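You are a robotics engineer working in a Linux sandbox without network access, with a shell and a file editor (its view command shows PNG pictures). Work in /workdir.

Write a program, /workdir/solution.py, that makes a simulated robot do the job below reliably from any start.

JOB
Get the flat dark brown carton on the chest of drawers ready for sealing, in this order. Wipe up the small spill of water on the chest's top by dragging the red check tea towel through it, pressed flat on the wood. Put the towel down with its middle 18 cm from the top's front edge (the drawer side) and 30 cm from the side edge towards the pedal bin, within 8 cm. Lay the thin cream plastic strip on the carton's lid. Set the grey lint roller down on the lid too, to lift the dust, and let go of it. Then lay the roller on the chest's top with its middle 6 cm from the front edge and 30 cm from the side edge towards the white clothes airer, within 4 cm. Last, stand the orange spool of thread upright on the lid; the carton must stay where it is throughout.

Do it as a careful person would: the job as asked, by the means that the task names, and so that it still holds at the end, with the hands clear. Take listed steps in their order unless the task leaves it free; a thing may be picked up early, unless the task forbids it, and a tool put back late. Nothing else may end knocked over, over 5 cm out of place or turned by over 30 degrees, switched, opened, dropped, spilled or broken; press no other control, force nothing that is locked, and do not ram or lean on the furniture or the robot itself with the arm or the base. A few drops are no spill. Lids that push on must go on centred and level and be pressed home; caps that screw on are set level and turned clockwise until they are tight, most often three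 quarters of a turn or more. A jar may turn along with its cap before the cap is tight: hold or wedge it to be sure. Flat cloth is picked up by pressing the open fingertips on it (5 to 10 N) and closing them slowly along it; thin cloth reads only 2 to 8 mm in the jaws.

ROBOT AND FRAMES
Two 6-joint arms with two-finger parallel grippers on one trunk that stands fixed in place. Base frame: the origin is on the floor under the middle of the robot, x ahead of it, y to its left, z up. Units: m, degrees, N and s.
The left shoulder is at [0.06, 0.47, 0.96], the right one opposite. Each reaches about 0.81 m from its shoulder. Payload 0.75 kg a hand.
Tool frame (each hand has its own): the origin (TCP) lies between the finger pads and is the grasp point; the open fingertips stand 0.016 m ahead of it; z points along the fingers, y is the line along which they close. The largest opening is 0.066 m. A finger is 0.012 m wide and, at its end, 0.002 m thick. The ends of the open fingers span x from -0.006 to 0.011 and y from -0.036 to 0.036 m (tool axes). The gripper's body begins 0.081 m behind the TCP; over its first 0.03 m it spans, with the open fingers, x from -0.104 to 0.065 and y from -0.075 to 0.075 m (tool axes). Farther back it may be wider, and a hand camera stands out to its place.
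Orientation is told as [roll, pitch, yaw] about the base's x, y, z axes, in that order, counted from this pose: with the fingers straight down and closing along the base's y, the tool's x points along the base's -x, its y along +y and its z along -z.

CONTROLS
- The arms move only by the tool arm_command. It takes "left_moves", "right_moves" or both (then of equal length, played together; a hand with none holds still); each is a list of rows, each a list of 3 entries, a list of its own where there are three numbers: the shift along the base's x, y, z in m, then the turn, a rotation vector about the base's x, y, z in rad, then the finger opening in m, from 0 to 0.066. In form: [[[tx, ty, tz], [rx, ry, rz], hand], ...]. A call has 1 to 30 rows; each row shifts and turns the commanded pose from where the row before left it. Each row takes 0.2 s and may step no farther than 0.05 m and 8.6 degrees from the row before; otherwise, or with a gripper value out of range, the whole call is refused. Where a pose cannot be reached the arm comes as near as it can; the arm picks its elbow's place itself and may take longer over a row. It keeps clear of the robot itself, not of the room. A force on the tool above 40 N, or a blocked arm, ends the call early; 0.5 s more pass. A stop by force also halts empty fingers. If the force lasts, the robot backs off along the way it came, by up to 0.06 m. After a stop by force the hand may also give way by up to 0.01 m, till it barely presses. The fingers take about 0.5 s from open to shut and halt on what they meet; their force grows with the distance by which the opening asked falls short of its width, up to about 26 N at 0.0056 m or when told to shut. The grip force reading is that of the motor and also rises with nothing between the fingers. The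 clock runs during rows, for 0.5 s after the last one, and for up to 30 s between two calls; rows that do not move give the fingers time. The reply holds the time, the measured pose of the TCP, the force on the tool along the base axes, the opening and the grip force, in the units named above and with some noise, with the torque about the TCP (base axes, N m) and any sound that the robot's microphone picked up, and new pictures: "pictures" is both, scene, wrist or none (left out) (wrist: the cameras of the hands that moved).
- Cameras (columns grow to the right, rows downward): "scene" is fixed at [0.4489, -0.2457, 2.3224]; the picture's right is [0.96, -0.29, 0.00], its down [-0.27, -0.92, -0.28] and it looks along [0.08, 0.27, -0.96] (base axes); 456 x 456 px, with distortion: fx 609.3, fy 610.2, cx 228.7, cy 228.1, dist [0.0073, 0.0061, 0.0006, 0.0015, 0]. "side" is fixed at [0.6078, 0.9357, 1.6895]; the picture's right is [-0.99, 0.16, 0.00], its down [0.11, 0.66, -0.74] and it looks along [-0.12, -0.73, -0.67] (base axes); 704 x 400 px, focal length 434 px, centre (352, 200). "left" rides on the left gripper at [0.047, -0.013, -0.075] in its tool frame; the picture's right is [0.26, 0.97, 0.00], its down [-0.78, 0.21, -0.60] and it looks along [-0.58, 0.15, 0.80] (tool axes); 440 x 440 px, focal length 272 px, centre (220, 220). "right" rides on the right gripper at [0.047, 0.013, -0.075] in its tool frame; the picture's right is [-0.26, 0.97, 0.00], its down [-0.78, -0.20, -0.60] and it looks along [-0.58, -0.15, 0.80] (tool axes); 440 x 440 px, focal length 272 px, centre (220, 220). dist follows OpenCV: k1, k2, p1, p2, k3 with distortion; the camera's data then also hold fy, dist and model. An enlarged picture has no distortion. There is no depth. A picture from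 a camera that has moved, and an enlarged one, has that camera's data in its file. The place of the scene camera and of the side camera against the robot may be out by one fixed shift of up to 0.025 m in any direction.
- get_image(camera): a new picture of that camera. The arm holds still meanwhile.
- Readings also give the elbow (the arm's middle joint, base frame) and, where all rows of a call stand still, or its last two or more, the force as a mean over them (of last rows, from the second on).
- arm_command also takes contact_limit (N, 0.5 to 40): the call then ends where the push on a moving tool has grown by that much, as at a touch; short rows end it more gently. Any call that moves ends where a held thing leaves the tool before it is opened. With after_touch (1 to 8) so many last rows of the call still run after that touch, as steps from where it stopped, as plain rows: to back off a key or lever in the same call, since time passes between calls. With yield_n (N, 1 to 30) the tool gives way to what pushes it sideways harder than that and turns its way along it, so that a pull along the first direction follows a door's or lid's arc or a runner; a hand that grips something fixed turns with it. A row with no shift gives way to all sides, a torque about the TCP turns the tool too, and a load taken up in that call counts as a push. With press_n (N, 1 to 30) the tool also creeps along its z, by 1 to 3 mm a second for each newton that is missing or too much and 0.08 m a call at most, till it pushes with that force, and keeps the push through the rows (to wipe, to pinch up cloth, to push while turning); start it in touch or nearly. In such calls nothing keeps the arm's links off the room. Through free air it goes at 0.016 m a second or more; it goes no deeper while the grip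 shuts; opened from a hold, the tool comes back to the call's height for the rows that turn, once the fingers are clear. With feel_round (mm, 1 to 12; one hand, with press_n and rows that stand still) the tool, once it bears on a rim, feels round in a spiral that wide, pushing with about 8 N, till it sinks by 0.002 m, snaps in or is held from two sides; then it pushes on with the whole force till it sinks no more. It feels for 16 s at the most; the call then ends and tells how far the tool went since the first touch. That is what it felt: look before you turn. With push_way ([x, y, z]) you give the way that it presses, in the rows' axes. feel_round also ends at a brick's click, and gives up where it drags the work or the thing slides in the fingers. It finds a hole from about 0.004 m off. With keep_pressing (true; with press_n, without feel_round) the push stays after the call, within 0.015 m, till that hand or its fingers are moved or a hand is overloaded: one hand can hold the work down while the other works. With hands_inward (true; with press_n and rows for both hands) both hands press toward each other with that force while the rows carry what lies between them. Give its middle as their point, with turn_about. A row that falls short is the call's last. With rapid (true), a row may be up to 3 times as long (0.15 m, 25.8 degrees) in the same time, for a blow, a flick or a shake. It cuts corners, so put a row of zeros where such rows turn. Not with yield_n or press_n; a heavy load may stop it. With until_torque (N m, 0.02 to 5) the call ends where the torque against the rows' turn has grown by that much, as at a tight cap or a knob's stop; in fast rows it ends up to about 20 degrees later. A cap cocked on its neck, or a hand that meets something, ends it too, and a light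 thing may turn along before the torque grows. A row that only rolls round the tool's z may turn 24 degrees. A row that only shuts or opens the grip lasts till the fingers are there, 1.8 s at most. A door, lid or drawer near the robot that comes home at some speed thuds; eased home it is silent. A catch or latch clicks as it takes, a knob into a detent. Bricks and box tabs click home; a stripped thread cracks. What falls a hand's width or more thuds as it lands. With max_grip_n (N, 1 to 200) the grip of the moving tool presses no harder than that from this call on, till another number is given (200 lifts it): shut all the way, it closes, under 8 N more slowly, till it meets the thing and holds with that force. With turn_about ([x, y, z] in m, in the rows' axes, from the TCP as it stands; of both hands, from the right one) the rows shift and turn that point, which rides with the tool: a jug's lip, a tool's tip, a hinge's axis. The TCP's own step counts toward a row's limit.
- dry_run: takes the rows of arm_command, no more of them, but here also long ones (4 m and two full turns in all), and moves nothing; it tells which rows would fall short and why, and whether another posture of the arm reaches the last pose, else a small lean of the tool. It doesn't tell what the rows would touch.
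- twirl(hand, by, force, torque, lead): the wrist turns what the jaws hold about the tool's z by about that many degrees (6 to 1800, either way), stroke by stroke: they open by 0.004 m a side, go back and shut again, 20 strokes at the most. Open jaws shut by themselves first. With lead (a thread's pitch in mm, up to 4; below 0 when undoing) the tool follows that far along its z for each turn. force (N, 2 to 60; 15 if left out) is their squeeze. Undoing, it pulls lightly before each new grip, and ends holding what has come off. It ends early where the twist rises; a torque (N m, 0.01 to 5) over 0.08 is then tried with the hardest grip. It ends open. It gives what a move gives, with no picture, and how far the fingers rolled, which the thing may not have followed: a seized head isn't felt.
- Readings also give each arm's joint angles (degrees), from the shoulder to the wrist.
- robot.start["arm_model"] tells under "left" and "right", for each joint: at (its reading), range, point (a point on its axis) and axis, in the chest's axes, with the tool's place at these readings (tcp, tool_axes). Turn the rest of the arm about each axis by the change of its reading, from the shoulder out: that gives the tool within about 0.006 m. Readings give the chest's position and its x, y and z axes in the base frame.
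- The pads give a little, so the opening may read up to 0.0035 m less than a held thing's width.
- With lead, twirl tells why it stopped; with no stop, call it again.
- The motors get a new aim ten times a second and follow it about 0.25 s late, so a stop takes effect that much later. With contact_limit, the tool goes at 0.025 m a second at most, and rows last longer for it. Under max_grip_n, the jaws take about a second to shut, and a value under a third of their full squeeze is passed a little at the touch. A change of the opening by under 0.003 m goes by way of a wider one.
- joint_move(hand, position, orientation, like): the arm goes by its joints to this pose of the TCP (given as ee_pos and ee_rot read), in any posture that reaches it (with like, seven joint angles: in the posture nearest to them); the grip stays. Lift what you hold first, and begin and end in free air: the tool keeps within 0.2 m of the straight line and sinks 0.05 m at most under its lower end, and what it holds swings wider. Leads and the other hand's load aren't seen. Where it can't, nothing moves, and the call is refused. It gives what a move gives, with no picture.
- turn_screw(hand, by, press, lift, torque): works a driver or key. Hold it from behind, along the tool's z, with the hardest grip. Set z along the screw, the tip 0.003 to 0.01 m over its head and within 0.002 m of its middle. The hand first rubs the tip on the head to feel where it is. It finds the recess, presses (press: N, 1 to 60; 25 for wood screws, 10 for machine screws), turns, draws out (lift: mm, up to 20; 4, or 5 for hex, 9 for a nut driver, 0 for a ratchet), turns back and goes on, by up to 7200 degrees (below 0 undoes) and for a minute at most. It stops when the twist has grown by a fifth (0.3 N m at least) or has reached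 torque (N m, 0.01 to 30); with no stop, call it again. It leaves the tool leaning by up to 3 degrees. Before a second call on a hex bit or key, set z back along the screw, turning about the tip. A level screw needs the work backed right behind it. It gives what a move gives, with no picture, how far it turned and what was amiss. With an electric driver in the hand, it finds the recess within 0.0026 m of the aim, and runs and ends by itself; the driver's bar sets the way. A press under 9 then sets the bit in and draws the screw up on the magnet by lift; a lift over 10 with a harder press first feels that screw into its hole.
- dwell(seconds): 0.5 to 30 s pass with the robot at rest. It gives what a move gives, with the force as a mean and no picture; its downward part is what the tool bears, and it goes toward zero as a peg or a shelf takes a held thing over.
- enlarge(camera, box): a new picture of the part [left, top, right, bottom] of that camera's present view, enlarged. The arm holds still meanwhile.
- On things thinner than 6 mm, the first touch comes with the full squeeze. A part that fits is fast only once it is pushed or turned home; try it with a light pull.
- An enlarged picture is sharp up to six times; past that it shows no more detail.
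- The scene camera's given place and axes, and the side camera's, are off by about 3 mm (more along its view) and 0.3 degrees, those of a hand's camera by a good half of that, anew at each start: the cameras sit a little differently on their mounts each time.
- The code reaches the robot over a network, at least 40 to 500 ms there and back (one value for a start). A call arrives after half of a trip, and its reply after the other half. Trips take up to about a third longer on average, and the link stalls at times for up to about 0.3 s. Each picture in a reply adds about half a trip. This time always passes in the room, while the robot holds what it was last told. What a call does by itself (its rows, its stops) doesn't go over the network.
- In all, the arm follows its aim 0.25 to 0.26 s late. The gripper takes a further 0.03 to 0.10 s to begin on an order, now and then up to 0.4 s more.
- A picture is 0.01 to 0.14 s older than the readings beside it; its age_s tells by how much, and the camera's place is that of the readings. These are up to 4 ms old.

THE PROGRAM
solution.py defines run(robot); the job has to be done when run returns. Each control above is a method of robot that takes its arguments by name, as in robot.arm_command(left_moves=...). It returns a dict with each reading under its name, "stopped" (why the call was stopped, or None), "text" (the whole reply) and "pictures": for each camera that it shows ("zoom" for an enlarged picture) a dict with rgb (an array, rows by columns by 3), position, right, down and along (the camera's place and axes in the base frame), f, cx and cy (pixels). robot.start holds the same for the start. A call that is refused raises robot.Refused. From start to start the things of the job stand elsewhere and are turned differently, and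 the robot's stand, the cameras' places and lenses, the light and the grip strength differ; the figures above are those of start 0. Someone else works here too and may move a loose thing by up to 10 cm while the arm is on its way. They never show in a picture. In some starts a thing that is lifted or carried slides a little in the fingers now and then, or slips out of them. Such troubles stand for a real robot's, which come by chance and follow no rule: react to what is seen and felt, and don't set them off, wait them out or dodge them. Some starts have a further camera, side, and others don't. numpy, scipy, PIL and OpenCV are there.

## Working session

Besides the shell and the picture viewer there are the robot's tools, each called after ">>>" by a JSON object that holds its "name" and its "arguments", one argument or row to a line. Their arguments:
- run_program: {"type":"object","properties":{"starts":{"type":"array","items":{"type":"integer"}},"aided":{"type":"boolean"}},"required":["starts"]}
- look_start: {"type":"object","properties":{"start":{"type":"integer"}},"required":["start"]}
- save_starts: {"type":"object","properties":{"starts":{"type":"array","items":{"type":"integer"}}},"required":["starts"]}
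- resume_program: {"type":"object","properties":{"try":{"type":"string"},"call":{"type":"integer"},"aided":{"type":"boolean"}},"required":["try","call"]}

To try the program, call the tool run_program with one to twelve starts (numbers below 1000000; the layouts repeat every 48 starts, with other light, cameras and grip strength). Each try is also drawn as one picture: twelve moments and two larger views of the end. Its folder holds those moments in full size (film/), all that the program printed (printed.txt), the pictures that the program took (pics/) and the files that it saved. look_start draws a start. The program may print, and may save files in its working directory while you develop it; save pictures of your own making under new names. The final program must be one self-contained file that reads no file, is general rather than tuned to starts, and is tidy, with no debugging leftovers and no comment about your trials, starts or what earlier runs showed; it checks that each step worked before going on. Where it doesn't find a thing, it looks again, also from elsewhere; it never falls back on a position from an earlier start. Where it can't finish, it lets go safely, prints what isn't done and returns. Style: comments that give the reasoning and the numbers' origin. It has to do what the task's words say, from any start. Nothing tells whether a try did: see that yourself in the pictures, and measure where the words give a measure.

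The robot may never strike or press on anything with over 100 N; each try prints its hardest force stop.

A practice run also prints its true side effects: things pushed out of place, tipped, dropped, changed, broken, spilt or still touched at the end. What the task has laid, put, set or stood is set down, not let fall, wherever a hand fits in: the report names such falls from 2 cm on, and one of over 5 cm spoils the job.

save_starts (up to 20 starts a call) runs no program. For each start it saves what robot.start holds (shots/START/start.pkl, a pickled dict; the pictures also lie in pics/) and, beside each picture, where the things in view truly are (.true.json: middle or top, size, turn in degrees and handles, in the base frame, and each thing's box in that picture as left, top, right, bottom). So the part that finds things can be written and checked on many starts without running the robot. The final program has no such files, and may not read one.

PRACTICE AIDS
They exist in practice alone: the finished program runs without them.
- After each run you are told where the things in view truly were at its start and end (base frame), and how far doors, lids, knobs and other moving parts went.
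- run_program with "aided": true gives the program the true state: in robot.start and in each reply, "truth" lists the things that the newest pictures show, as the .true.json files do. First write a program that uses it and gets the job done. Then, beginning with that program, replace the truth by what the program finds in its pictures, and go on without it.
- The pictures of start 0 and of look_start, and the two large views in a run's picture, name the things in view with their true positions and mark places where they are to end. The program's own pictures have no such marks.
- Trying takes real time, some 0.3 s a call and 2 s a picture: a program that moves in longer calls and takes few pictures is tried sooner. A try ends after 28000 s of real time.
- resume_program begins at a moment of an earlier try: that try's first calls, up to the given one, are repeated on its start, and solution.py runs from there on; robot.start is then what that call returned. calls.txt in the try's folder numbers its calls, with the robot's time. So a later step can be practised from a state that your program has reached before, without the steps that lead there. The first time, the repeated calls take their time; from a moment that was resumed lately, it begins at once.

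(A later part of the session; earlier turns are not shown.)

```bash
cd /workdir/dev; ls -la . src bak; wc -l src/*; cat build.py; ls /workdir/runs | tail -15; free -m; df -h /workdir | tail -1
```

```text
.:
total 12960
drwxr-xr-x 5 agent agent     4096 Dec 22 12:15 .
drwxr-xr-x 8 agent agent     4096 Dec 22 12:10 ..
-rw-r--r-- 1 agent agent    89290 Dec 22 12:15 S
drwxr-xr-x 2 agent agent     4096 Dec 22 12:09 __pycache__
drwxr-xr-x 8 agent agent     4096 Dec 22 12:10 bak
-rw-r--r-- 1 agent agent      763 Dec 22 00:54 build.py
-rw-r--r-- 1 agent agent      741 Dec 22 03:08 carries.py
-rw-r--r-- 1 agent agent     1504 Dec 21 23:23 common.py
-rw-r--r-- 1 agent agent      648 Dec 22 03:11 data.py
-rw-r--r-- 1 agent agent     1725 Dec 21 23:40 errmodel.py
-rw-r--r-- 1 agent agent     3392 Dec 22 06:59 fake.py
-rw-r--r-- 1 agent agent    42105 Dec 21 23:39 handerr.pkl
-rw-r--r-- 1 agent agent     3181 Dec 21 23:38 handerr.py
-rwxr-xr-x 1 agent agent      223 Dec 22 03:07 lg.sh
-rw-r--r-- 1 agent agent      594 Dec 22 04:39 mkcal.py
-rw-r--r-- 1 agent agent     2723 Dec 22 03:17 mkset.py
-rw-r--r-- 1 agent agent      629 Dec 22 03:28 mkset2.py
-rw-r--r-- 1 agent agent      854 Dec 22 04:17 moves.py
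-rw-r--r-- 1 agent agent      697 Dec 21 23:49 overview.py
-rw-r--r-- 1 agent agent 11975376 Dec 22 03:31 probes.pkl
-rw-r--r-- 1 agent agent   242122 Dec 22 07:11 sA.pkl
-rw-r--r-- 1 agent agent   309345 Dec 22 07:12 sB.pkl
-rw-r--r-- 1 agent agent    70362 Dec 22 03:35 setA_c.pkl
-rw-r--r-- 1 agent agent   147535 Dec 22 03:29 setA_r.pkl
-rw-r--r-- 1 agent agent    37865 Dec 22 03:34 setB_c.pkl
-rw-r--r-- 1 agent agent    76459 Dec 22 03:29 setB_r.pkl
-rw-r--r-- 1 agent agent     2138 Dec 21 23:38 shifts.pkl
drwxr-xr-x 2 agent agent     4096 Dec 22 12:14 src
-rw-r--r-- 1 agent agent     3058 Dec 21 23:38 stats.py
-rw-r--r-- 1 agent agent     1351 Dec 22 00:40 t2.py
-rw-r--r-- 1 agent agent      469 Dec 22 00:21 t_arm.py
-rw-r--r-- 1 agent agent     2151 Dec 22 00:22 t_cal.py
-rw-r--r-- 1 agent agent      774 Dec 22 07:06 t_calq.py
-rw-r--r-- 1 agent agent      600 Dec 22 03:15 t_chest.py
-rw-r--r-- 1 agent agent     2692 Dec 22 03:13 t_chest2.py
-rw-r--r-- 1 agent agent      572 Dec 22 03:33 t_close.py
-rw-r--r-- 1 agent agent      531 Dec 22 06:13 t_dbg.py
-rw-r--r-- 1 agent agent     1271 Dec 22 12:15 t_drop.py
-rw-r--r-- 1 agent agent     1069 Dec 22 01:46 t_edge.py
-rw-r--r-- 1 agent agent     1101 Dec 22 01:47 t_edge3.py
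-rw-r--r-- 1 agent agent     1018 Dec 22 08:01 t_false.py
-rw-r--r-- 1 agent agent      667 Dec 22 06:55 t_mem.py
-rw-r--r-- 1 agent agent     1107 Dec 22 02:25 t_moved.py
-rw-r--r-- 1 agent agent     1815 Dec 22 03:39 t_plan.py
-rw-r--r-- 1 agent agent      197 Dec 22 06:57 t_prof.py
-rw-r--r-- 1 agent agent     1070 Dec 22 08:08 t_ray.py
-rw-r--r-- 1 agent agent      660 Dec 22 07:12 t_reach.py
-rw-r--r-- 1 agent agent     1579 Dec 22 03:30 t_score.py
-rw-r--r-- 1 agent agent      899 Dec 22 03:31 t_score2.py
-rw-r--r-- 1 agent agent     1293 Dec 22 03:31 t_score3.py
-rw-r--r-- 1 agent agent     2497 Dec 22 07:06 t_sight.py
-rw-r--r-- 1 agent agent     1067 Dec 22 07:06 t_sight2.py
-rw-r--r-- 1 agent agent     1665 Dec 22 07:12 t_sight3.py
-rw-r--r-- 1 agent agent     1298 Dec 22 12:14 t_slide.py
-rw-r--r-- 1 agent agent     1349 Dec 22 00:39 t_spill.py
-rw-r--r-- 1 agent agent      802 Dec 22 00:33 t_spill0.py
-rw-r--r-- 1 agent agent     2019 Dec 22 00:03 t_things.py
-rw-r--r-- 1 agent agent      402 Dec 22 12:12 t_tips.py
-rw-r--r-- 1 agent agent      789 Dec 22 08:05 t_z.py
-rw-r--r-- 1 agent agent     5531 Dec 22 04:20 tail_dev.py
-rw-r--r-- 1 agent agent      295 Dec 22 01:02 v_held.py
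-rw-r--r-- 1 agent agent     1405 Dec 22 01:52 v_hover.py
-rw-r--r-- 1 agent agent      899 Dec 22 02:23 v_over.py
-rw-r--r-- 1 agent agent     1053 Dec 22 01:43 v_roller.py
-rw-r--r-- 1 agent agent     1508 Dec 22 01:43 v_spool.py
-rw-r--r-- 1 agent agent      715 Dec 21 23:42 wipeview.py
-rw-r--r-- 1 agent agent      299 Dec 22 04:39 x_cal.py
-rw-r--r-- 1 agent agent     1092 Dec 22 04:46 x_nudge.py
-rw-r--r-- 1 agent agent      413 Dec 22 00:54 x_pics.py
-rw-r--r-- 1 agent agent      918 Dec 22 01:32 x_shape.py
-rw-r--r-- 1 agent agent     3753 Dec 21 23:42 xlib.py

bak:
total 32
drwxr-xr-x 8 agent agent 4096 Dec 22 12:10 .
drwxr-xr-x 5 agent agent 4096 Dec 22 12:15 ..
drwxr-xr-x 2 agent agent 4096 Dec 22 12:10 src_a
drwxr-xr-x 2 agent agent 4096 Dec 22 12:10 src_b
drwxr-xr-x 2 agent agent 4096 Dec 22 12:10 src_c
drwxr-xr-x 2 agent agent 4096 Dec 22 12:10 src_d
drwxr-xr-x 2 agent agent 4096 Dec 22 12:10 src_e
drwxr-xr-x 2 agent agent 4096 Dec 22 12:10 src_f

src:
total 108
drwxr-xr-x 2 agent agent  4096 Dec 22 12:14 .
drwxr-xr-x 5 agent agent  4096 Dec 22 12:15 ..
-rw-r--r-- 1 agent agent  3591 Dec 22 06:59 10_head.py
-rw-r--r-- 1 agent agent  6125 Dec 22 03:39 20_view.py
-rw-r--r-- 1 agent agent 13194 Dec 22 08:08 30_things.py
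-rw-r--r-- 1 agent agent 11147 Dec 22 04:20 50_arm.py
-rw-r--r-- 1 agent agent  5575 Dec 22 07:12 55_calib.py
-rw-r--r-- 1 agent agent 20019 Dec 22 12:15 60_plan.py
-rw-r--r-- 1 agent agent 10693 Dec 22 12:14 70_eyes.py
-rw-r--r-- 1 agent agent 18946 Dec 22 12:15 80_job.py
  104 src/10_head.py
  126 src/20_view.py
  232 src/30_things.py
  217 src/50_arm.py
   88 src/55_calib.py
  372 src/60_plan.py
  197 src/70_eyes.py
  382 src/80_job.py
 1718 total
"""Concatenates src/ into a program. build.py dev|final [out]"""
import sys,glob,re
def text(dev):
    t=''.join(open(f).read() for f in sorted(glob.glob('/workdir/dev/src/*.py')))
    if not dev: t=''.join(l for l in t.splitlines(True) if '#DBG' not in l)
    return t
def module():
    import types; m=types.ModuleType('S'); sys.modules['S']=m; m.dbg=lambda *a,**k:None; exec(compile(text(True),'S','exec'),m.__dict__); open('/workdir/dev/S','w').write(text(True)); return m
if __name__=='__main__':
    dev=sys.argv[1]!='final'; t=text(dev); a=sys.argv[2:]+[None]*3
    if dev: t+=f'\nSKIP,UPTO={a[0] or 0},{a[1] or 6}\n'+open('/workdir/dev/tail_dev.py').read()+(open('/workdir/dev/'+a[2]).read() if a[2] else '')
    open('/workdir/solution.py','w').write(t)
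028_start62
028_start65
028_start83
029_start102
029_start104
029_start106
029_start107
029_start108
029_start110
029_start113
029_start117
029_start121
029_start122
029_start127
029_start131
               total        used        free      shared  buff/cache   available
Mem:            3984         241        3831          13          70        3742
Swap:              0           0           0
/dev/vda        252G  2.5G   79G   4% /
```

```bash
cd /workdir/dev; cp -r src bak/src_g; cat src/10_head.py src/20_view.py src/30_things.py
```

```text
"""Gets the carton on the chest of drawers ready for sealing.

All places are in the base frame as the scene camera sees it. That camera may be shifted, and the
hands are not quite where their motors say, so each hand first finds its true pose in this frame
by looking at the towel's check pattern. The hand camera has a last look before every grasp, and
the scene camera checks every step. Units: m, degrees, N.
"""
from contextlib import suppress
from copy import copy
from dataclasses import dataclass
from typing import Callable

import cv2
import numpy as np
from scipy import ndimage
from scipy.spatial.distance import cdist
from scipy.spatial.transform import Rotation

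# ------------------------------------------------------------------ the things and the job
# Sizes are those of the things themselves, measured on rectified pictures.
TOP = 0.95                                 # height of the chest's top
CHEST = np.array([0.446, 0.80])            # its depth and width; the wall is right behind it
CARTON = np.array([0.36, 0.19, 0.075])
LID = TOP + CARTON[2]

# From the job: (from the front edge, to the left of the top's middle). The pedal bin stands on the
# left and the airer on the right, so 0.30 m from their side edges is 0.10 m off the middle.
TOWEL_GOAL, TOWEL_WITHIN = np.array([0.18, CHEST[1] / 2 - 0.30]), 0.08
ROLLER_GOAL, ROLLER_WITHIN = np.array([0.06, 0.30 - CHEST[1] / 2]), 0.04

UP = np.array([0.0, 0.0, 1.0])


class GiveUp(Exception):
    """The job cannot be finished; the text says why."""


class Hitch(GiveUp):
    """This attempt cannot go on, but another one may succeed after a new look at the room."""


def turn_z(yaw):
    """Rotation matrix (or a stack of them) about the vertical."""
    return Rotation.from_rotvec(np.radians(yaw)[..., None] * UP).as_matrix()


def unit(v):
    return v / np.linalg.norm(v, axis=-1, keepdims=True)


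def grid(*axes):
    """All combinations of the axes' values, one per row."""
    return np.stack(np.meshgrid(*axes, indexing="ij"), -1).reshape(-1, len(axes))


def steps(half, step):
    """Values from -half to half, with 0 among them."""
    count = round(half / step)
    return np.arange(-count, count + 1) * step


def ramp(x, low, high):
    """0 at low, 1 at high, straight between them."""
    return np.clip((x - low) / (high - low), 0, 1)


@dataclass
class Pose:
    """A place and a set of axes (columns). Both may be stacks."""
    p: np.ndarray
    R: np.ndarray

    def __matmul__(self, other):
        return Pose(self.p + (self.R @ other.p[..., None])[..., 0], self.R @ other.R)

    def __getitem__(self, index):
        return Pose(self.p[index], self.R[index])

    def inverse(self):
        back = np.swapaxes(self.R, -1, -2)
        return Pose(-(back @ self.p[..., None])[..., 0], back)

    def world(self, points):
        return points @ np.swapaxes(self.R, -1, -2) + (self.p[..., None, :] if np.ndim(points) > 1 else self.p)

    def local(self, points):
        return (points - self.p) @ self.R

    def shifted(self, by):
        return Pose(self.p + by, self.R)

    def twisted(self, twist):
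        """Turned about its own origin by twist[:3] (rad) and shifted by twist[3:]."""
        return Pose(self.p + twist[3:], Rotation.from_rotvec(twist[:3]).as_matrix() @ self.R)

    @property
    def yaw(self):
        return np.degrees(np.arctan2(self.R[..., 1, 0], self.R[..., 0, 0]))


def flat(x, y, z, yaw):
    """The pose (or poses) of something that lies level."""
    return Pose(np.stack(np.broadcast_arrays(x, y, z), -1).astype(float), turn_z(np.asarray(yaw, float)))


# ------------------------------------------------------------------ pictures
LIGHT, RED, WARM = 0, 1, 2


class View:
    """One picture with its camera.

    Colours are logarithms, so that a camera's gain and cast are mere offsets: LIGHT is green,
    RED is red + blue - 2 green, WARM is red - blue. RED hardly changes with shadow or glare: it
    is 0.09 higher on the wood and over 0.25 higher on the towel's lines than on anything pale.
    """

    def __init__(self, picture, move=None):
        self.camera = Pose(np.array(picture["position"], float),
                           np.array([picture[k] for k in ("right", "down", "along")], float).T)
        if move is not None:
            self.camera = move @ self.camera
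        self.focal = picture["f"]
        self.lens = np.array([[self.focal, 0, picture["cx"] - 0.5],
                              [0, picture.get("fy") or self.focal, picture["cy"] - 0.5], [0, 0, 1]])
        rgb = picture["rgb"].astype(np.float32)
        if picture.get("dist") is not None:
            rgb = cv2.undistort(rgb, self.lens, np.array(picture["dist"], float))
        # The blur and the 6 grey levels keep the grain of dark pixels from ruling the logarithm.
        r, g, b = cv2.split(np.log(blur(rgb, 0.7) + 6))
        self.colour = np.dstack([g, r + b - 2 * g, r - b])
        self.shape = g.shape

    def pixels(self, points):
        matrix = self.lens @ self.camera.R.T
        matrix = np.c_[matrix, -matrix @ self.camera.p].astype(np.float32)
        seen = cv2.transform(np.asarray(points, np.float32).reshape(-1, 1, 3), matrix)
        return (seen[..., :2] / np.maximum(seen[..., 2:], 0.01)).reshape(np.shape(points)[:-1] + (2,))

    def pixel(self, point):
        """The size of a pixel at that point."""
        return np.linalg.norm(point - self.camera.p) / self.focal

    def sample(self, image, points):
        """The values that an image of this view has at points in space; 0 outside the picture."""
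        return read(image, self.pixels(points))


def read(image, pixels):
    """Bilinear samples of an image at an array of (column, row)."""
    at = pixels.reshape(-1, 2).astype(np.float32)
    # cv2.remap takes less than 32767 places a side, so they are folded into rows.
    folded = np.resize(at, (len(at) // 1024 + 1, 1024, 2))
    values = cv2.remap(np.asarray(image, np.float32), folded, None, cv2.INTER_LINEAR)
    return values.reshape((-1,) + image.shape[2:])[:len(at)].reshape(pixels.shape[:-1] + image.shape[2:])


def blur(image, sigma):
    return cv2.GaussianBlur(np.asarray(image, np.float32), (0, 0), sigma)


def disc(radius):
    return cv2.getStructuringElement(cv2.MORPH_ELLIPSE, (2 * int(round(radius)) + 1,) * 2)


def grow(mask, radius):
    return cv2.dilate(mask.astype(np.uint8), disc(radius)) > 0


def biggest(mask):
    labels, count = ndimage.label(mask)
    return labels == 1 + np.argmax(np.bincount(labels.ravel(), minlength=2)[1:])


class Sheet:
    """A grid of square cells over a level rectangle, given in the axes of a pose."""

    def __init__(self, frame, low, high, cell):
        self.frame, self.low, self.cell = frame, np.array(low, float), cell
        along, across = (np.arange(a, b + cell / 2, cell) for a, b in zip(low, high))
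        self.flat = grid(along, across).reshape(len(along), len(across), 2)

    def points(self, height):
        return self.frame.world(np.dstack([self.flat, np.full(self.flat.shape[:2], height - self.frame.p[2])]))

    def sample(self, image, points):
        return read(image, (self.frame.local(points)[..., 1::-1] - self.low[::-1]) / self.cell)


def rectangle_rim(size, count):
    """Points round a level rectangle about the origin, and their outward normals."""
    points, normals = [], []
    for normal in ([1, 0], [-1, 0], [0, 1], [0, -1]):
        along = np.linspace(-0.48, 0.48, count)[:, None] * np.abs(normal[::-1])
        points.append((np.array(normal) / 2 + along) * size[:2])
        normals.append(np.tile(normal, (count, 1)))
    return (np.pad(np.vstack(a).astype(float), ((0, 0), (0, 1))) for a in (points, normals))


def find_chest(picture):
    """The chest's frame (origin at the middle of the top's front edge, x to the back, y to the left)
    and the move that puts the scene camera at its true height above the top. None if not seen."""
    view = View(picture)
    light, wood = view.colour[..., LIGHT], np.clip(view.colour[..., RED] - np.median(view.colour[..., RED]), -0.1, 0.15) / 0.25
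    rim, normal = rectangle_rim(CHEST, 100)

    def top(guess):
        return flat(guess[..., 0], guess[..., 1], TOP + guess[..., 2], guess[..., 3])

    def contrast(guess, width, every=1):
        inside, outside = (view.sample(wood, top(guess).world((rim + side * width * normal)[::every])) for side in (-1, 1))
        return inside - outside

    # The robot faces the chest from within reach. The carton's side can pass for an edge of the top,
    # so the first guess must also hold no floor: nothing light that is neither wood nor near the towel's lines.
    no_floor = (blur(wood, 2) > 0.15) | grow(redness(view) > 0.5, 14) | (light < np.percentile(light, 90) - 0.8)
    guesses = grid(0.6 + steps(0.24, 0.02), steps(0.7, 0.02), [0], steps(6, 6))
    within = top(guesses).world(grid(steps(0.2, 0.04), steps(0.38, 0.02), [0]))
    best = guesses[np.argmax(contrast(guesses, 0.02, 3).mean(-1) + 2 * view.sample(no_floor, within).mean(-1))]
    for width in (0.012, 0.006, 0.003, 0.002):
        # The search narrows with the probe. As the carton can hide much of an edge, the fine fits
        # use only the stretches that have wood well inside them.
        bare = 1 if width > 0.01 else ramp(contrast(best, 0.018), 0.15, 0.3)
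        guesses = best + grid(*[steps(width * 1.5, width / 2)] * 2, steps(width * 3, width), steps(200 * width, 100 * width))
        best = guesses[np.argmax(np.mean(contrast(guesses, width) * bare, -1))]
    if contrast(best, 0.004).mean() < 0.1:
        return None
    middle = flat(best[0], best[1], TOP, best[3])
    return middle.shifted(-middle.R[:, 0] * CHEST[0] / 2), flat(0, 0, -best[2], 0)


# ------------------------------------------------------------------ finding the things
def box(length, width, height):
    return grid(*[(-size / 2, size / 2) for size in (length, width, height)])


def turned(*rings):
    """Corners of a round piece along x, from rings of (x, radius)."""
    angle = np.radians(np.arange(0, 360, 15))
    return np.array([[x, radius * np.cos(a), radius * np.sin(a)] for x, radius in rings for a in angle])


def rod(start, end, radius):
    return turned((start, radius), (end, radius))


@dataclass
class Part:
    """A convex piece of a thing."""
    corners: np.ndarray
    tint: tuple      # the mix of LIGHT, RED and WARM in which it stands out from wood, lid and floor
    low: tuple       # the range of its colour in light and shade, against the towel's white
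    high: tuple


@dataclass(eq=False)
class Kind:
    """A thing's shape, with x along its length, and the ways in which it can rest."""
    name: str
    parts: list
    rests: list      # (height of its middle, its tilt about y, the yaws that look different)
    width: float = 0.0       # between the jaws
    feet: tuple = (0,)       # x of the places that need support
    holds: tuple = (0,)      # x of the places to hold it by, the best first
    lean: float = 0          # how far the hand may lean about its length, where that is level
    roomy: float = 0.06      # a safe distance from its feet to an edge
    sharp: tuple = ()        # the edge_score that it reaches, and its likes do not, for the scene camera and for a hand's
    details: tuple = ()      # convex pieces that show in a close view, where they differ from the parts

    def resting(self, rest, x, y, floor, yaw):
        height, tilt, _ = self.rests[rest]
        return flat(x, y, floor + height, yaw) @ Pose(np.zeros(3), Rotation.from_euler("y", tilt, True).as_matrix())


STRIP = Kind("strip", [Part(box(0.17, 0.014, 0.012), (1, -4, 0), (-0.5, -0.08, -0.2), (1, 0.04, 0.15))],
             rests=[(0.006, 0, np.arange(0, 180, 4.0))], width=0.014, feet=(-0.07, 0.07),
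             holds=(0, 0.02, -0.02, 0.04, -0.04, 0.06, -0.06), lean=12, roomy=0.03, sharp=(0.8, 0.87))
# The roller's weight is in its head, so its handle hovers level. It is held there too: by the
# handle, the narrow pads cannot keep it from swinging head down.
HANDLE = turned((-0.113, 0.005), (-0.108, 0.0105), (-0.099, 0.0138), (-0.066, 0.0152), (0.005, 0.0102))
ROLLER = Kind("roller", [Part(rod(0.005, 0.105, 0.0258), (1, -4, -1), (-0.9, -0.06, -0.25), (0.5, 0.04, 0.06)),
                         Part(HANDLE, (0, -4, -3), (-1.4, -0.04, -0.3), (-0.1, 0.06, 0.02))],
              rests=[(0.0255, 0, np.arange(0, 360, 6.0))], width=0.051, feet=(0.005, 0.08),
              holds=(0.035, 0.02, 0.05, 0.06), lean=24, sharp=(0.68, 0.6))
SPOOL = Kind("spool", [Part(rod(-0.0215, 0.0215, 0.014), (0.6, -4, 0.8), (-2.5, -3, 0.15), (1, 0, 5))],
             rests=[(0.0215, -90, np.zeros(1)), (0.014, 0, np.arange(0, 180, 15.0))], width=0.022, holds=(0.004,),
             lean=24, sharp=(0.72, 0.75), details=(rod(0.019, 0.0215, 0.0142), rod(-0.019, 0.019, 0.0127), rod(-0.0215, -0.019, 0.0142)))
BOX = Kind("carton", [Part(box(*CARTON[:2], 0) + UP * CARTON[2] / 2, None, (-1.5, -0.06, -0.08), (-0.4, 0.035, 0.2))],
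           rests=[(CARTON[2] / 2, 0, np.arange(0, 180, 3.0))])


def outline(corners, eye, count=40):
    """Evenly spaced points on the outline that a convex piece shows to an eye, and their outward normals."""
    middle = corners.mean(0)
    ray = unit(middle - eye)
    across = np.linalg.svd(ray[None])[2][1:]
    seen = (corners - eye) @ across.T / np.maximum((corners - eye) @ ray, 0.002)[:, None]
    order = cv2.convexHull(seen.astype(np.float32), returnPoints=False)[:, 0]
    start, end = corners[order], corners[np.roll(order, -1)]
    length = np.linalg.norm(seen[np.roll(order, -1)] - seen[order], axis=1) + 1e-9
    at = np.interp((np.arange(count) + 0.5) / count * length.sum(), np.r_[0, np.cumsum(length)], np.arange(len(order) + 1))
    edge = at.astype(int)
    points = start[edge] + (at - edge)[:, None] * (end - start)[edge]
    normals = unit(np.cross((end - start)[edge], points - eye))
    return points, normals * np.sign(np.sum(normals * (points - middle), 1, keepdims=True))


def rim_score(view, kind, pose, shifts, width, hidden=None):
    """How well the thing's outline fits at pose + each shift: 1 where all of it is an edge of the right sense.

    Only differences of colour count, so this serves in any camera and light. Rim points that
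    `hidden` (an image) covers are left out, but more than half must be seen for a full score.
    """
    total = seen = 0
    free = np.float32(np.ones(view.shape) if hidden is None else ~hidden)
    for part in kind.parts:
        points, normals = outline(pose.world(part.corners), view.camera.p, 80 if kind is BOX else 40)
        inside, outside = (view.pixels(shifts[:, None] + points + side * width * normals) for side in (-1, 1))
        step = read(view.colour, inside) - read(view.colour, outside)
        # The lid is lighter than the wood in one place and darker in another: any change counts for it.
        step = np.linalg.norm(step * (1, 5, 2), axis=-1) if part.tint is None else step @ part.tint
        valid = (read(free, inside) > 0.99) & (read(free, outside) > 0.99)
        total = total + np.sum(np.tanh(step / 0.6) * valid, 1)
        seen = seen + valid.mean(1) / len(kind.parts)
    return total / (len(kind.parts) * len(points) * np.maximum(seen, 0.6))


def edge_score(view, kind, pose, shifts, width, hidden=None, share=0.5):
    """Like rim_score, but for close views, where light and background can give an edge either sense.

    What counts is that the colour changes more across the outline than right beside it. That
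    `share` of the outline must be seen for a full score.
    """
    total = seen = count = 0
    free = np.float32(np.ones(view.shape) if hidden is None else ~hidden)
    nearer = np.zeros(view.shape, bool)
    pieces = [pose.world(corners) for corners in kind.details or [part.corners for part in kind.parts]]
    for corners in sorted(pieces, key=lambda piece: np.linalg.norm(piece.mean(0) - view.camera.p)):
        points, normals = outline(corners, view.camera.p, 60)
        shows = view.sample(nearer, points) < 0.5
        nearer = nearer | covers(view, corners)
        pixels = np.array([view.pixels(shifts[:, None] + points + side * width * normals) for side in (-3, -1, 1, 3)])
        inner, across, outer = np.linalg.norm(np.diff(read(view.colour, pixels) * (1, 3, 2), axis=0), axis=-1)
        valid = shows & np.all(read(free, pixels[1:3]) > 0.99, 0)
        total = total + np.sum(np.tanh(np.maximum(across - np.minimum(inner, outer), 0) / 0.12) * valid, 1)
        seen, count = seen + valid.sum(1), count + shows.sum()
    return total / np.maximum(seen, count * share)


def likeness(view, part, white):
    """An image that is near 1 where the part's colour shows."""
    within = np.minimum(view.colour - white - part.low, part.high - (view.colour - white))
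    return np.prod(ramp(within / (0.2, 0.02, 0.05), -1, 1), -1).astype(np.float32)


def colour_score(view, kind, pose, shifts, images):
    """The share of the thing's inside that has its colour."""
    score = 0
    for part, image in zip(kind.parts, images):
        corners = pose.world(part.corners)
        rim, middle = outline(corners, view.camera.p, 12)[0], corners.mean(0)
        inner = np.vstack([middle + share * (rim - middle) for share in (0.25, 0.65)])
        score = score + view.sample(image, shifts[:, None] + inner).mean(1) / len(images)
    return score


def refine(view, kind, pose, reach, turn, hidden=None, score=rim_score, by_hand=False):
    """The best fit within about `reach` and `turn` degrees of pose, and its score.

    A hand's camera is near enough for an error of its own height to show, so there the height may
    vary too. It also sees things end on, so a shift must pay for itself, or the fit would drift.
    """
    first, pixel, spread = pose.p, view.pixel(pose.p), [min(5 * reach, 0.07)] * 2 + [max(reach, 0.016)]
    length = np.linalg.norm(kind.parts[0].corners[:, :2], axis=1).max()
    step = 0.003
    while True:
        shifts = grid(steps(reach, step), steps(reach, step), steps(by_hand * max(step, reach / 3), step))
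        fine = np.degrees(step / length)
        poses = [pose.twisted(np.r_[np.radians(a) * UP, 0, 0, 0]) for a in steps(turn * (pose.R[2, 0] < 0.7), fine)]
        scores = np.array([score(view, kind, each, shifts, max(step, 1.5 * pixel), hidden) for each in poses])
        drift = np.sum(((pose.p + shifts - first) / spread) ** 2, 1)
        which, where = np.unravel_index(np.argmax(scores - by_hand * drift), scores.shape)
        pose = poses[which].shifted(shifts[where])
        if step < 0.001:
            return pose, scores[which, where]
        reach, turn, step = step, fine, step / 2


def search(view, kind, white, places, hidden=None):
    """The best fit of a thing whose foot is at one of `places`: (pose, score from 0 to 1)."""
    images = [likeness(view, part, white) for part in kind.parts]
    if hidden is not None:
        images = [image * ~hidden for image in images]
    best = []
    for rest, (height, _, yaws) in enumerate(kind.rests if len(places) else ()):
        # The middle of the thing lies on or right beside its first part, which rules out most places at once.
        middles = places + UP * (height + kind.parts[0].corners[:, 2].mean())
        spots = places[view.sample(cv2.dilate(images[0], disc(3)), middles) > 0.5]
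        for yaw in yaws if len(spots) else ():
            pose = kind.resting(rest, *spots.mean(0), yaw)
            shifts = spots - spots.mean(0)
            colour = colour_score(view, kind, pose, shifts, images)
            keep = np.argsort(-colour)[:300]
            score = colour[keep] * rim_score(view, kind, pose, shifts[keep], 0.008 if kind is BOX else 0.004, hidden)
            best.append((score.max(), pose.shifted(shifts[keep[np.argmax(score)]])))
    fits = [(None, 0.0)]
    for _, pose in sorted(best, key=lambda b: -b[0])[:4]:
        pose, score = refine(view, kind, pose, 0.009, 3, hidden)
        fits.append((pose, score * colour_score(view, kind, pose, np.zeros((1, 3)), images)[0]))
    return max(fits, key=lambda fit: fit[1])


def covers(view, corners):
    """The pixels that a convex piece takes up; none if it reaches behind the camera."""
    if view.camera.local(corners)[:, 2].min() < 0.005:
        return np.zeros(view.shape, bool)
    hull = cv2.convexHull(np.round(view.pixels(corners)).astype(np.int32))
    return cv2.fillConvexPoly(np.zeros(view.shape, np.uint8), hull, 1) > 0


def redness(view):
    """An image that is near 1 on the towel's red lines: red pixels with a much lighter one close by."""
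    light = view.colour[..., LIGHT]
    cloth = cv2.dilate(light, disc(6)) > np.percentile(light, 90) - 0.9
    return ramp(view.colour[..., RED] - np.median(view.colour[..., RED]), 0.13, 0.4) * cloth


def find_towel(view, sheet):
    """The cells of the sheet that the towel covers, and the colour of its white. None if not seen."""
    cells = sheet.points(TOP + 0.002)
    colour, lines = view.sample(view.colour, cells), view.sample(redness(view), cells) > 0.5
    # The lines are up to 0.08 m apart and end at the hem, so closing the gaps gives the cloth.
    pad = round(0.06 / sheet.cell)
    wide = np.pad(cv2.morphologyEx(lines.astype(np.uint8), cv2.MORPH_OPEN, np.ones((2, 2))), pad) > 0
    closed = ndimage.distance_transform_edt(ndimage.distance_transform_edt(~wide) < pad) > pad - 1
    core = biggest(closed[pad:-pad, pad:-pad])
    plain = core & ~grow(lines, 0.006 / sheet.cell)
    if plain.sum() * sheet.cell ** 2 < 0.01:
        return None
    white = np.median(colour[plain], 0)
    # Beyond the outermost lines, the hem is what is light and not the colour of glaring wood.
    pale = (colour[..., LIGHT] > white[LIGHT] - 0.55) & (colour[..., RED] < white[RED] + 0.04)
    cloth = np.uint8(core | grow(core, 0.025 / sheet.cell) & pale)
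    cloth = cv2.morphologyEx(cv2.morphologyEx(cloth, cv2.MORPH_CLOSE, disc(2)), cv2.MORPH_OPEN, disc(4))
    return ndimage.binary_fill_holes(biggest(cloth > 0)), white


def dullness(view, sheet, bare):
    """For each cell, how much less red it is than nearly all the bare wood 0.045 m round it.

    Water greys the wood, by 0.04 under glare and 0.25 elsewhere. Glare, shadows and edges also
    change the colour, but not against all sides of a patch so small.
    """
    colour = view.sample(view.colour, sheet.points(TOP))
    weight = blur(bare, 0.005 / sheet.cell)
    red = blur((colour[..., RED] + colour[..., WARM]) * bare, 0.005 / sheet.cell) / np.maximum(weight, 1e-3)
    angles = np.radians(np.arange(0, 360, 22.5))
    ring = np.array([ndimage.shift(np.where(weight > 0.6, red, np.inf), 0.045 / sheet.cell * np.array([np.cos(a), np.sin(a)]),
                                   order=0, cval=np.inf) for a in angles])
    ring.sort(0)
    return blur(np.where((weight > 0.9) & np.isfinite(ring[8]), np.maximum(ring[1] - red, 0), 0), 0.008 / sheet.cell)
```

```bash
cd /workdir/dev; cat src/50_arm.py src/55_calib.py
```

```text
# ------------------------------------------------------------------ the arms
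# From the robot's description and its arm model.
SHOULDER = {"left": np.array([0.06, 0.47, 0.96]), "right": np.array([0.06, -0.47, 0.96])}
UPPER_ARM, FOREARM, HAND = 0.306, 0.30, 0.20
DOWN = np.diag([-1.0, 1.0, -1.0])          # fingers straight down, closing along y
OPEN, TIP = 0.066, 0.016
SHIFT = np.array([0.015, 0.015, 0.004])    # the spread of the scene camera's place, once the top has told its height
# At this height the fingertips pass 0.035 m over the roller lying on the lid, the highest thing there is.
TRAVEL = LID + 0.051 + TIP + 0.035


def tool_axes(yaw, tilt, lean=0):
    """Fingers tilted forward along the heading `yaw`, then leaning sideways about that heading."""
    angles = np.stack(np.broadcast_arrays(yaw, lean, -np.asarray(tilt)), -1)
    return Rotation.from_euler("ZXY", angles, degrees=True).as_matrix() @ DOWN


def heading(vector):
    return np.degrees(np.arctan2(vector[..., 1], vector[..., 0]))


def angle_about(axis, a, b):
    return np.degrees(np.arctan2(np.sum(np.cross(a, b) * axis, -1), np.sum(a * b, -1)))


class Posture:
    """How an arm stands, elbow up, to have its tool at a pose (or at a stack of them)."""

    def __init__(self, side, pose):
        self.shoulder, self.fingers, self.jaws = SHOULDER[side], pose.R[..., 2], pose.R[..., 1]
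        self.wrist = pose.p - HAND * self.fingers
        to_wrist = self.wrist - self.shoulder
        self.reach = np.linalg.norm(to_wrist, axis=-1)
        out = unit(to_wrist * (1, 1, 0))
        cosine = (UPPER_ARM ** 2 + self.reach ** 2 - FOREARM ** 2) / (2 * UPPER_ARM * self.reach)
        rise = (np.arcsin(to_wrist[..., 2] / self.reach) + np.arccos(np.clip(cosine, -1, 1)))[..., None]
        self.elbow = self.shoulder + UPPER_ARM * (np.cos(rise) * out + np.sin(rise) * UP)
        self.forearm = unit(self.wrist - self.elbow)
        self.hinge = np.cross(UP, out)
        self.wrist_hinge = unit(np.cross(self.forearm, self.fingers))

    def cost(self):
        """0 for an easy posture, over 100 for one that the arm cannot take.

        The wrist gets 0.606 m from the shoulder at most, bends 126 degrees and rolls 175. Towards
        full stretch the joints' friction reads as 20 to 30 N, close to the force that stops a call.
        """
        bend = angle_about(self.wrist_hinge, self.forearm, self.fingers)
        twist = np.abs(angle_about(self.forearm, self.hinge, self.wrist_hinge))
        roll = np.abs(angle_about(self.fingers, self.wrist_hinge, self.jaws))
        beyond = (self.reach > 0.596) | (self.reach < 0.2) | (bend > 121) | (bend < 15) | (twist > 110) | (roll > 163)
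        return (8 * ramp(self.reach, 0.5, 0.596) ** 3 + (twist / 60) ** 2 + (roll / 130) ** 2
                + 2 * ramp(bend, 108, 121) + 2 * ramp(bend, 40, 18) + 1000 * beyond)

    def errors(self, tcp):
        """The twist of the tool for a unit of each error: the six joints' zeros, then a shift of the frame.

        The units are the spreads of these errors: the light wrist joints are off by degrees.
        """
        axes = np.array([UP, self.hinge, self.hinge, self.forearm, self.wrist_hinge, self.fingers])
        points = np.array([self.shoulder, self.shoulder, self.elbow, self.wrist, self.wrist, self.wrist])
        joints = np.hstack([axes, np.cross(axes, tcp - points)]).T * np.radians([1, 0.6, 0.6, 3, 2, 2.5])
        return np.hstack([joints, np.vstack([np.zeros((3, 3)), np.diag(SHIFT)])])


def glide(side, start, end, count):
    """`count` poses on the way from start to end, and the cost of the worst posture among them.

    The wrist goes in an arc round the shoulder, so the arm is nowhere more stretched or folded than
    at the ends. The hand swings about the vertical, so that what it holds stays level, and takes
    the way round that its wrist allows.
    """
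    share = np.arange(1, count + 1)[:, None] / count
    first, last = (complex(*(pose.p - HAND * pose.R[:, 2] - SHOULDER[side])[:2]) for pose in (start, end))
    arc = first * (last / first) ** share
    turn = Rotation.from_matrix(end.R @ start.R.T).as_quat(canonical=True)
    yaw = 2 * np.degrees(np.arctan2(turn[2], turn[3]))
    rest = Rotation.from_matrix(turn_z(-yaw) @ end.R @ start.R.T).as_rotvec()
    ways = []
    for swing in [yaw] + [yaw - 360 * np.sign(yaw)] * int(abs(yaw) > 30):
        axes = turn_z(share[:, 0] * swing) @ Rotation.from_rotvec(share * rest).as_matrix() @ start.R
        across = SHOULDER[side][:2] + np.c_[arc.real, arc.imag] + HAND * axes[:, :2, 2]
        poses = Pose(np.c_[across, start.p[2] + share * (end.p - start.p)[2]], axes)
        posture = Posture(side, poses)
        wraps = np.abs(np.diff(angle_about(posture.fingers, posture.wrist_hinge, posture.jaws))) > 180
        cost = posture.cost()
        ways.append((poses, cost.max() + cost.mean() / 10 + 5000 * wraps.any() + abs(swing) / 360))
    return min(ways, key=lambda way: way[1])


def away(hand):
    """The way along which a hand comes and goes: along its fingers, but no flatter than 45 degrees."""
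    back, jaws = -hand.R[..., 2], hand.R[..., 1]
    steepest = unit(UP - jaws * jaws[..., 2:])
    rise = np.sum(back * steepest, -1, keepdims=True)
    return unit(back + np.maximum(np.sqrt(np.maximum(1 - rise ** 2, 0)) - rise, 0) * steepest)


def raised(hand, height):
    """The hand drawn away until it is at least that high."""
    way = away(hand)
    return hand.shifted(np.maximum(height - hand.p[..., 2], 0)[..., None] * way / way[..., 2:])


def parking(side):
    """A pose over the robot's own platform, out of the scene camera's way."""
    way = np.sign(SHOULDER[side][1])
    return Pose(np.array([0.1, 0.19 * way, 1.15]), tool_axes(-80 * way, 0))


class Arm:
    """One arm, moved by its true pose.

    Every move is reckoned from where the hand is, not from where it was told to be. The soft joints'
    sag is thus carried along, and their friction can only make a move fall short, which `settle` mends.
    """

    def __init__(self, robot, side):
        self.robot, self.side = robot, side
        self.errors = np.zeros(9)
        self.white = None        # the towel's white in this hand's camera, known once the arm is calibrated
        self.opening, self.parked = OPEN, False
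        self.note(robot.start)

    def note(self, reply):
        self.reply = reply
        axes = Rotation.from_euler("xyz", reply[self.side + "_ee_rot"], degrees=True).as_matrix() @ DOWN
        self.reading = Pose(np.array(reply[self.side + "_ee_pos"], float), axes)
        self.gap = reply[self.side + "_finger_gap"]

    def error(self, pose):
        return Posture(self.side, pose).errors(pose.p) @ self.errors

    @property
    def pose(self):
        return self.reading.twisted(self.error(self.reading))

    def look(self):
        """A new picture from the hand's camera, seen from the hand's true pose."""
        return View(self.robot.get_image(camera=self.side)["pictures"][self.side], self.pose @ self.reading.inverse())

    def follow(self, goal=None, speed=0.15, opening=None, pause=0, **options):
        """Goes to the goal, if any, at `speed` m/s or less and waits `pause` rows. Returns why it stopped early, if it did."""
        last, rows = self.reading, []
        if goal is not None:
            way = glide(self.side, last, goal.twisted(-self.error(goal.twisted(-self.error(goal)))), 240)[0]
            shift = np.linalg.norm(np.diff(way.p, axis=0), axis=1).max()
            turn = np.degrees(Rotation.from_matrix(way.R[1] @ way.R[0].T).magnitude())
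            # A row takes 0.2 s and may turn 8.6 degrees.
            count = int(240 * max(shift / (0.2 * speed), turn / 7.5)) + 1
            for k in np.arange(1, count + 1) * 240 // count - 1:
                rows.append([(way.p[k] - last.p).tolist(), Rotation.from_matrix(way.R[k] @ last.R.T).as_rotvec().tolist()])
                last = way[k]
        rows += [[[0, 0, 0], [0, 0, 0]]] * pause
        openings = np.linspace(self.opening, self.opening if opening is None else opening, len(rows) + 1)[1:]
        rows = [row + [float(gap)] for row, gap in zip(rows, openings)]
        self.opening, self.parked = openings[-1], False
        while rows:
            part, rows = rows[:30], rows[30:]
            self.note(self.robot.arm_command(**{self.side + "_moves": part}, **options))
            dbg('move', self, goal, len(part), options)  #DBG
            if self.reply["stopped"]:
                return self.reply["stopped"]
        return None

    def settle(self, goal, within, tries=4, **options):
        """Goes to the goal and corrects until the hand is within that distance of it. Tells whether it is."""
        for _ in range(tries):
            self.follow(goal, **options)
            if np.linalg.norm(self.pose.p - goal.p) < within:
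                return True
        return False

    def sink(self, goal, within):
        """Settles among things. A short, slow move ends within 0.01 m unless something is in the way, so it does not push on."""
        for _ in range(3):
            stopped = self.follow(goal, speed=0.06)
            short = np.linalg.norm(self.pose.p - goal.p)
            if stopped or short > 0.014:
                raise Hitch(f"something is in the {self.side} hand's way")
            if short < within:
                break

    def reach(self, goal, **options):
        """A move through free air. Friction alone can stop a call, so the arm has three tries to get near the goal."""
        if not self.settle(goal, 0.025, 3, **options):
            raise Hitch(f"the {self.side} arm is held up")

    def travel(self, goal, **options):
        """Takes the hand up, across above everything on the chest and down to the goal."""
        if self.pose.p[2] < TRAVEL - 0.02:
            self.reach(raised(self.pose, TRAVEL + 0.01))
        self.reach(raised(goal, TRAVEL), speed=0.22, **options)
        if goal.p[2] < TRAVEL:
            self.reach(goal, speed=0.12)

    def park(self):
        if not self.parked:
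            self.travel(parking(self.side), opening=OPEN)
            self.parked = True


# The outside of the hand in tool axes. A finger (y from its inner face) tapers from 0.027 m thick
# to its tip; behind the fingers come the rail, the camera on +x, a bracket on -x and the wrist.
FINGER = np.array([[side * np.interp(z, (-0.054, -0.02, TIP), (0.028, 0.013, 0.006)), np.interp(z, (-0.034, TIP), (0.027, 0.002)), z]
                   for z in np.arange(TIP, -0.06, -0.01) for side in (-1, 1)])
BODY = np.vstack([grid((-0.03, 0.03), steps(0.076, 0.038), (-0.072,)), grid((0.065,), (-0.035, 0, 0.035), (-0.078, -0.11)),
                  grid((-0.104,), (-0.03, 0.03), (-0.10,)), grid((-0.15,), (-0.03, 0.03), (-0.12,)),
                  grid((-0.045, 0.045), (-0.045, 0.045), (-0.14, -0.2))])


def fingers(gap):
    """Points in five layers through the space that the fingers sweep from an opening (or an array of them)."""
    one = FINGER + np.asarray(gap)[..., None, None] / 2 * np.array([0, 1, 0])
    return np.concatenate([one * (1, share, 1) for share in steps(1, 0.5)], -2)


# ------------------------------------------------------------------ where a hand truly is
def finger_mask(view, arm):
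    """The pixels of a hand camera's picture that the hand's own fingers take up."""
    finger = FINGER + (0, arm.gap / 2, 0)
    finger = np.vstack([finger, finger * (1, 0, 1) + (0, arm.gap / 2, 0), grid((-0.03,), (arm.gap / 2, 0.07), (-0.08,))])
    return grow(covers(view, arm.pose.world(finger)) | covers(view, arm.pose.world(finger * (1, -1, 1))), 9)


def correlation(a, b, weight):
    """Weighted correlation along the last axis."""
    weight = weight / (weight.sum(-1, keepdims=True) + 1e-9)
    a, b = (x - np.sum(x * weight, -1, keepdims=True) for x in (a, b))
    return np.sum(a * b * weight, -1) / np.sqrt(np.sum(a * a * weight, -1) * np.sum(b * b * weight, -1) + 1e-9)


class Pattern:
    """The towel's red lines and its hem as the scene camera maps them: a target for the hand cameras."""

    def __init__(self, view, sheet, towel):
        self.sheet, self.cells = sheet, sheet.points(TOP + 0.002)
        self.lines = view.sample(redness(view), self.cells) * towel
        self.towel, self.near = towel, grow(towel, 0.03 / sheet.cell)

    def sharpness(self, camera, focal):
        """A weight for each cell: the lines are 0.005 m wide, so they fade where a pixel covers more."""
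        ray = self.cells - camera.p
        footprint = np.sum(ray * ray, -1) / np.abs(ray[..., 2]) / focal
        return self.near / (1 + (footprint / 0.004) ** 2)

    def rough(self, view, hand, free, red):
        """Twists of the hand that bring the picture near the map, the likeliest first."""
        cells, weight = self.cells[::5, ::5], self.sharpness(view.camera, view.focal)[::5, ::5]
        use = weight > 0
        wanted = [blur(image, 4)[::5, ::5][use] for image in (self.lines, self.towel)]
        light = view.colour[..., LIGHT] - np.percentile(view.colour[..., LIGHT], 95)
        images = np.dstack([blur(red, 6), blur(np.maximum(ramp(light, -1.1, -0.5), red), 3), free])
        twists = grid(*[np.radians(steps(7.5, 2.5))] * 3, steps(0.018, 0.018), steps(0.018, 0.018), [0])
        scores = []
        for some in np.array_split(twists, 20):
            back = Rotation.from_rotvec(some[:, :3]).as_matrix()
            seen = view.sample(images, (cells[use] - hand.p - some[:, None, 3:]) @ back + hand.p)
            scores.extend(sum(correlation(seen[..., k], wanted[k], seen[..., 2] * weight[use]) for k in (0, 1)))
        return twists[np.argsort(scores)[:-4:-1]]

    def align(self, view, hand, free, red, twist):
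        """Gauss-Newton from a rough twist: (twist, information matrix, match of picture and map)."""
        prior = np.diag(1 / np.array([0.1] * 3 + [0.03] * 2 + [0.015]) ** 2)
        for sigma in (0.012, 0.012, 0.008, 0.008, 0.005, 0.005, 0.003, 0.003, 0.003):
            true = hand.twisted(twist)
            camera = true @ hand.inverse() @ view.camera
            seen, valid = cv2.split(view.sample(np.dstack([red, free]), hand.world(true.local(self.cells))))
            sigma /= self.sheet.cell
            weight = self.sharpness(camera, view.focal) * valid * blur(valid, sigma) ** 4
            use = weight > 0.02
            if use.sum() < 500:
                return twist, None, 0.0
            seen, wanted = blur(seen * valid, sigma), blur(self.lines * valid, sigma)
            seen *= np.sum(weight * wanted) / (np.sum(weight * seen) + 1e-9)
            # A twist moves each ray; where the ray meets the top, it slides over the map's slope.
            slope = np.dstack(np.gradient((seen + wanted) / 2, self.sheet.cell))[use] @ self.sheet.frame.R[:, :2].T
            ray = self.cells[use] - camera.p
            slope[:, 2] = -np.sum(slope * ray, 1) / ray[:, 2]
            J = np.hstack([np.cross(self.cells[use] - true.p, slope), slope])
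            # Neighbouring cells err together (blur, waves in the cloth), so some 200 count as one.
            weighted = J.T * weight[use] / (200 * np.average((seen - wanted)[use] ** 2, weights=weight[use]))
            twist = twist + np.linalg.solve(weighted @ J + prior, weighted @ (seen - wanted)[use] - prior @ twist)
        # A fit that is out by a square of the check also correlates, but only by putting most of the towel behind a finger.
        return twist, weighted @ J, correlation(seen[use], wanted[use], weight[use]) * ramp(valid[self.towel].mean(), 0.15, 0.4)

    def sight(self, arm, view, hidden):
        """What a picture from the hand says of its pose: (twist from the reading, information, match from 0 to 1)."""
        hand, free, red = arm.pose, np.float32(~hidden), redness(view)
        starts = [np.zeros(6), *self.rough(view, hand, free, red)]
        twist, weight, match = max((self.align(view, hand, free, red, start) for start in starts), key=lambda fit: fit[2])
        true = hand.twisted(twist)
        return np.r_[Rotation.from_matrix(true.R @ arm.reading.R.T).as_rotvec(), true.p - arm.reading.p], weight, match

    def white(self, view):
        """The colour of the cloth between the lines, as a hand's camera has it."""
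        colours = view.sample(view.colour, self.cells[self.towel & ~grow(self.lines > 0.3, 4)])
        return np.median(colours[colours[:, LIGHT] > colours[:, LIGHT].max() - 0.5], 0)

    def unmoved(self, view):
        """Whether a new scene picture shows the lines where they were mapped, as far as no arm hides them."""
        lines = view.sample(redness(view), self.cells) * self.near
        return np.sum(lines * grow(self.lines > 0.3, 2)) > 0.7 * np.sum(lines)
```

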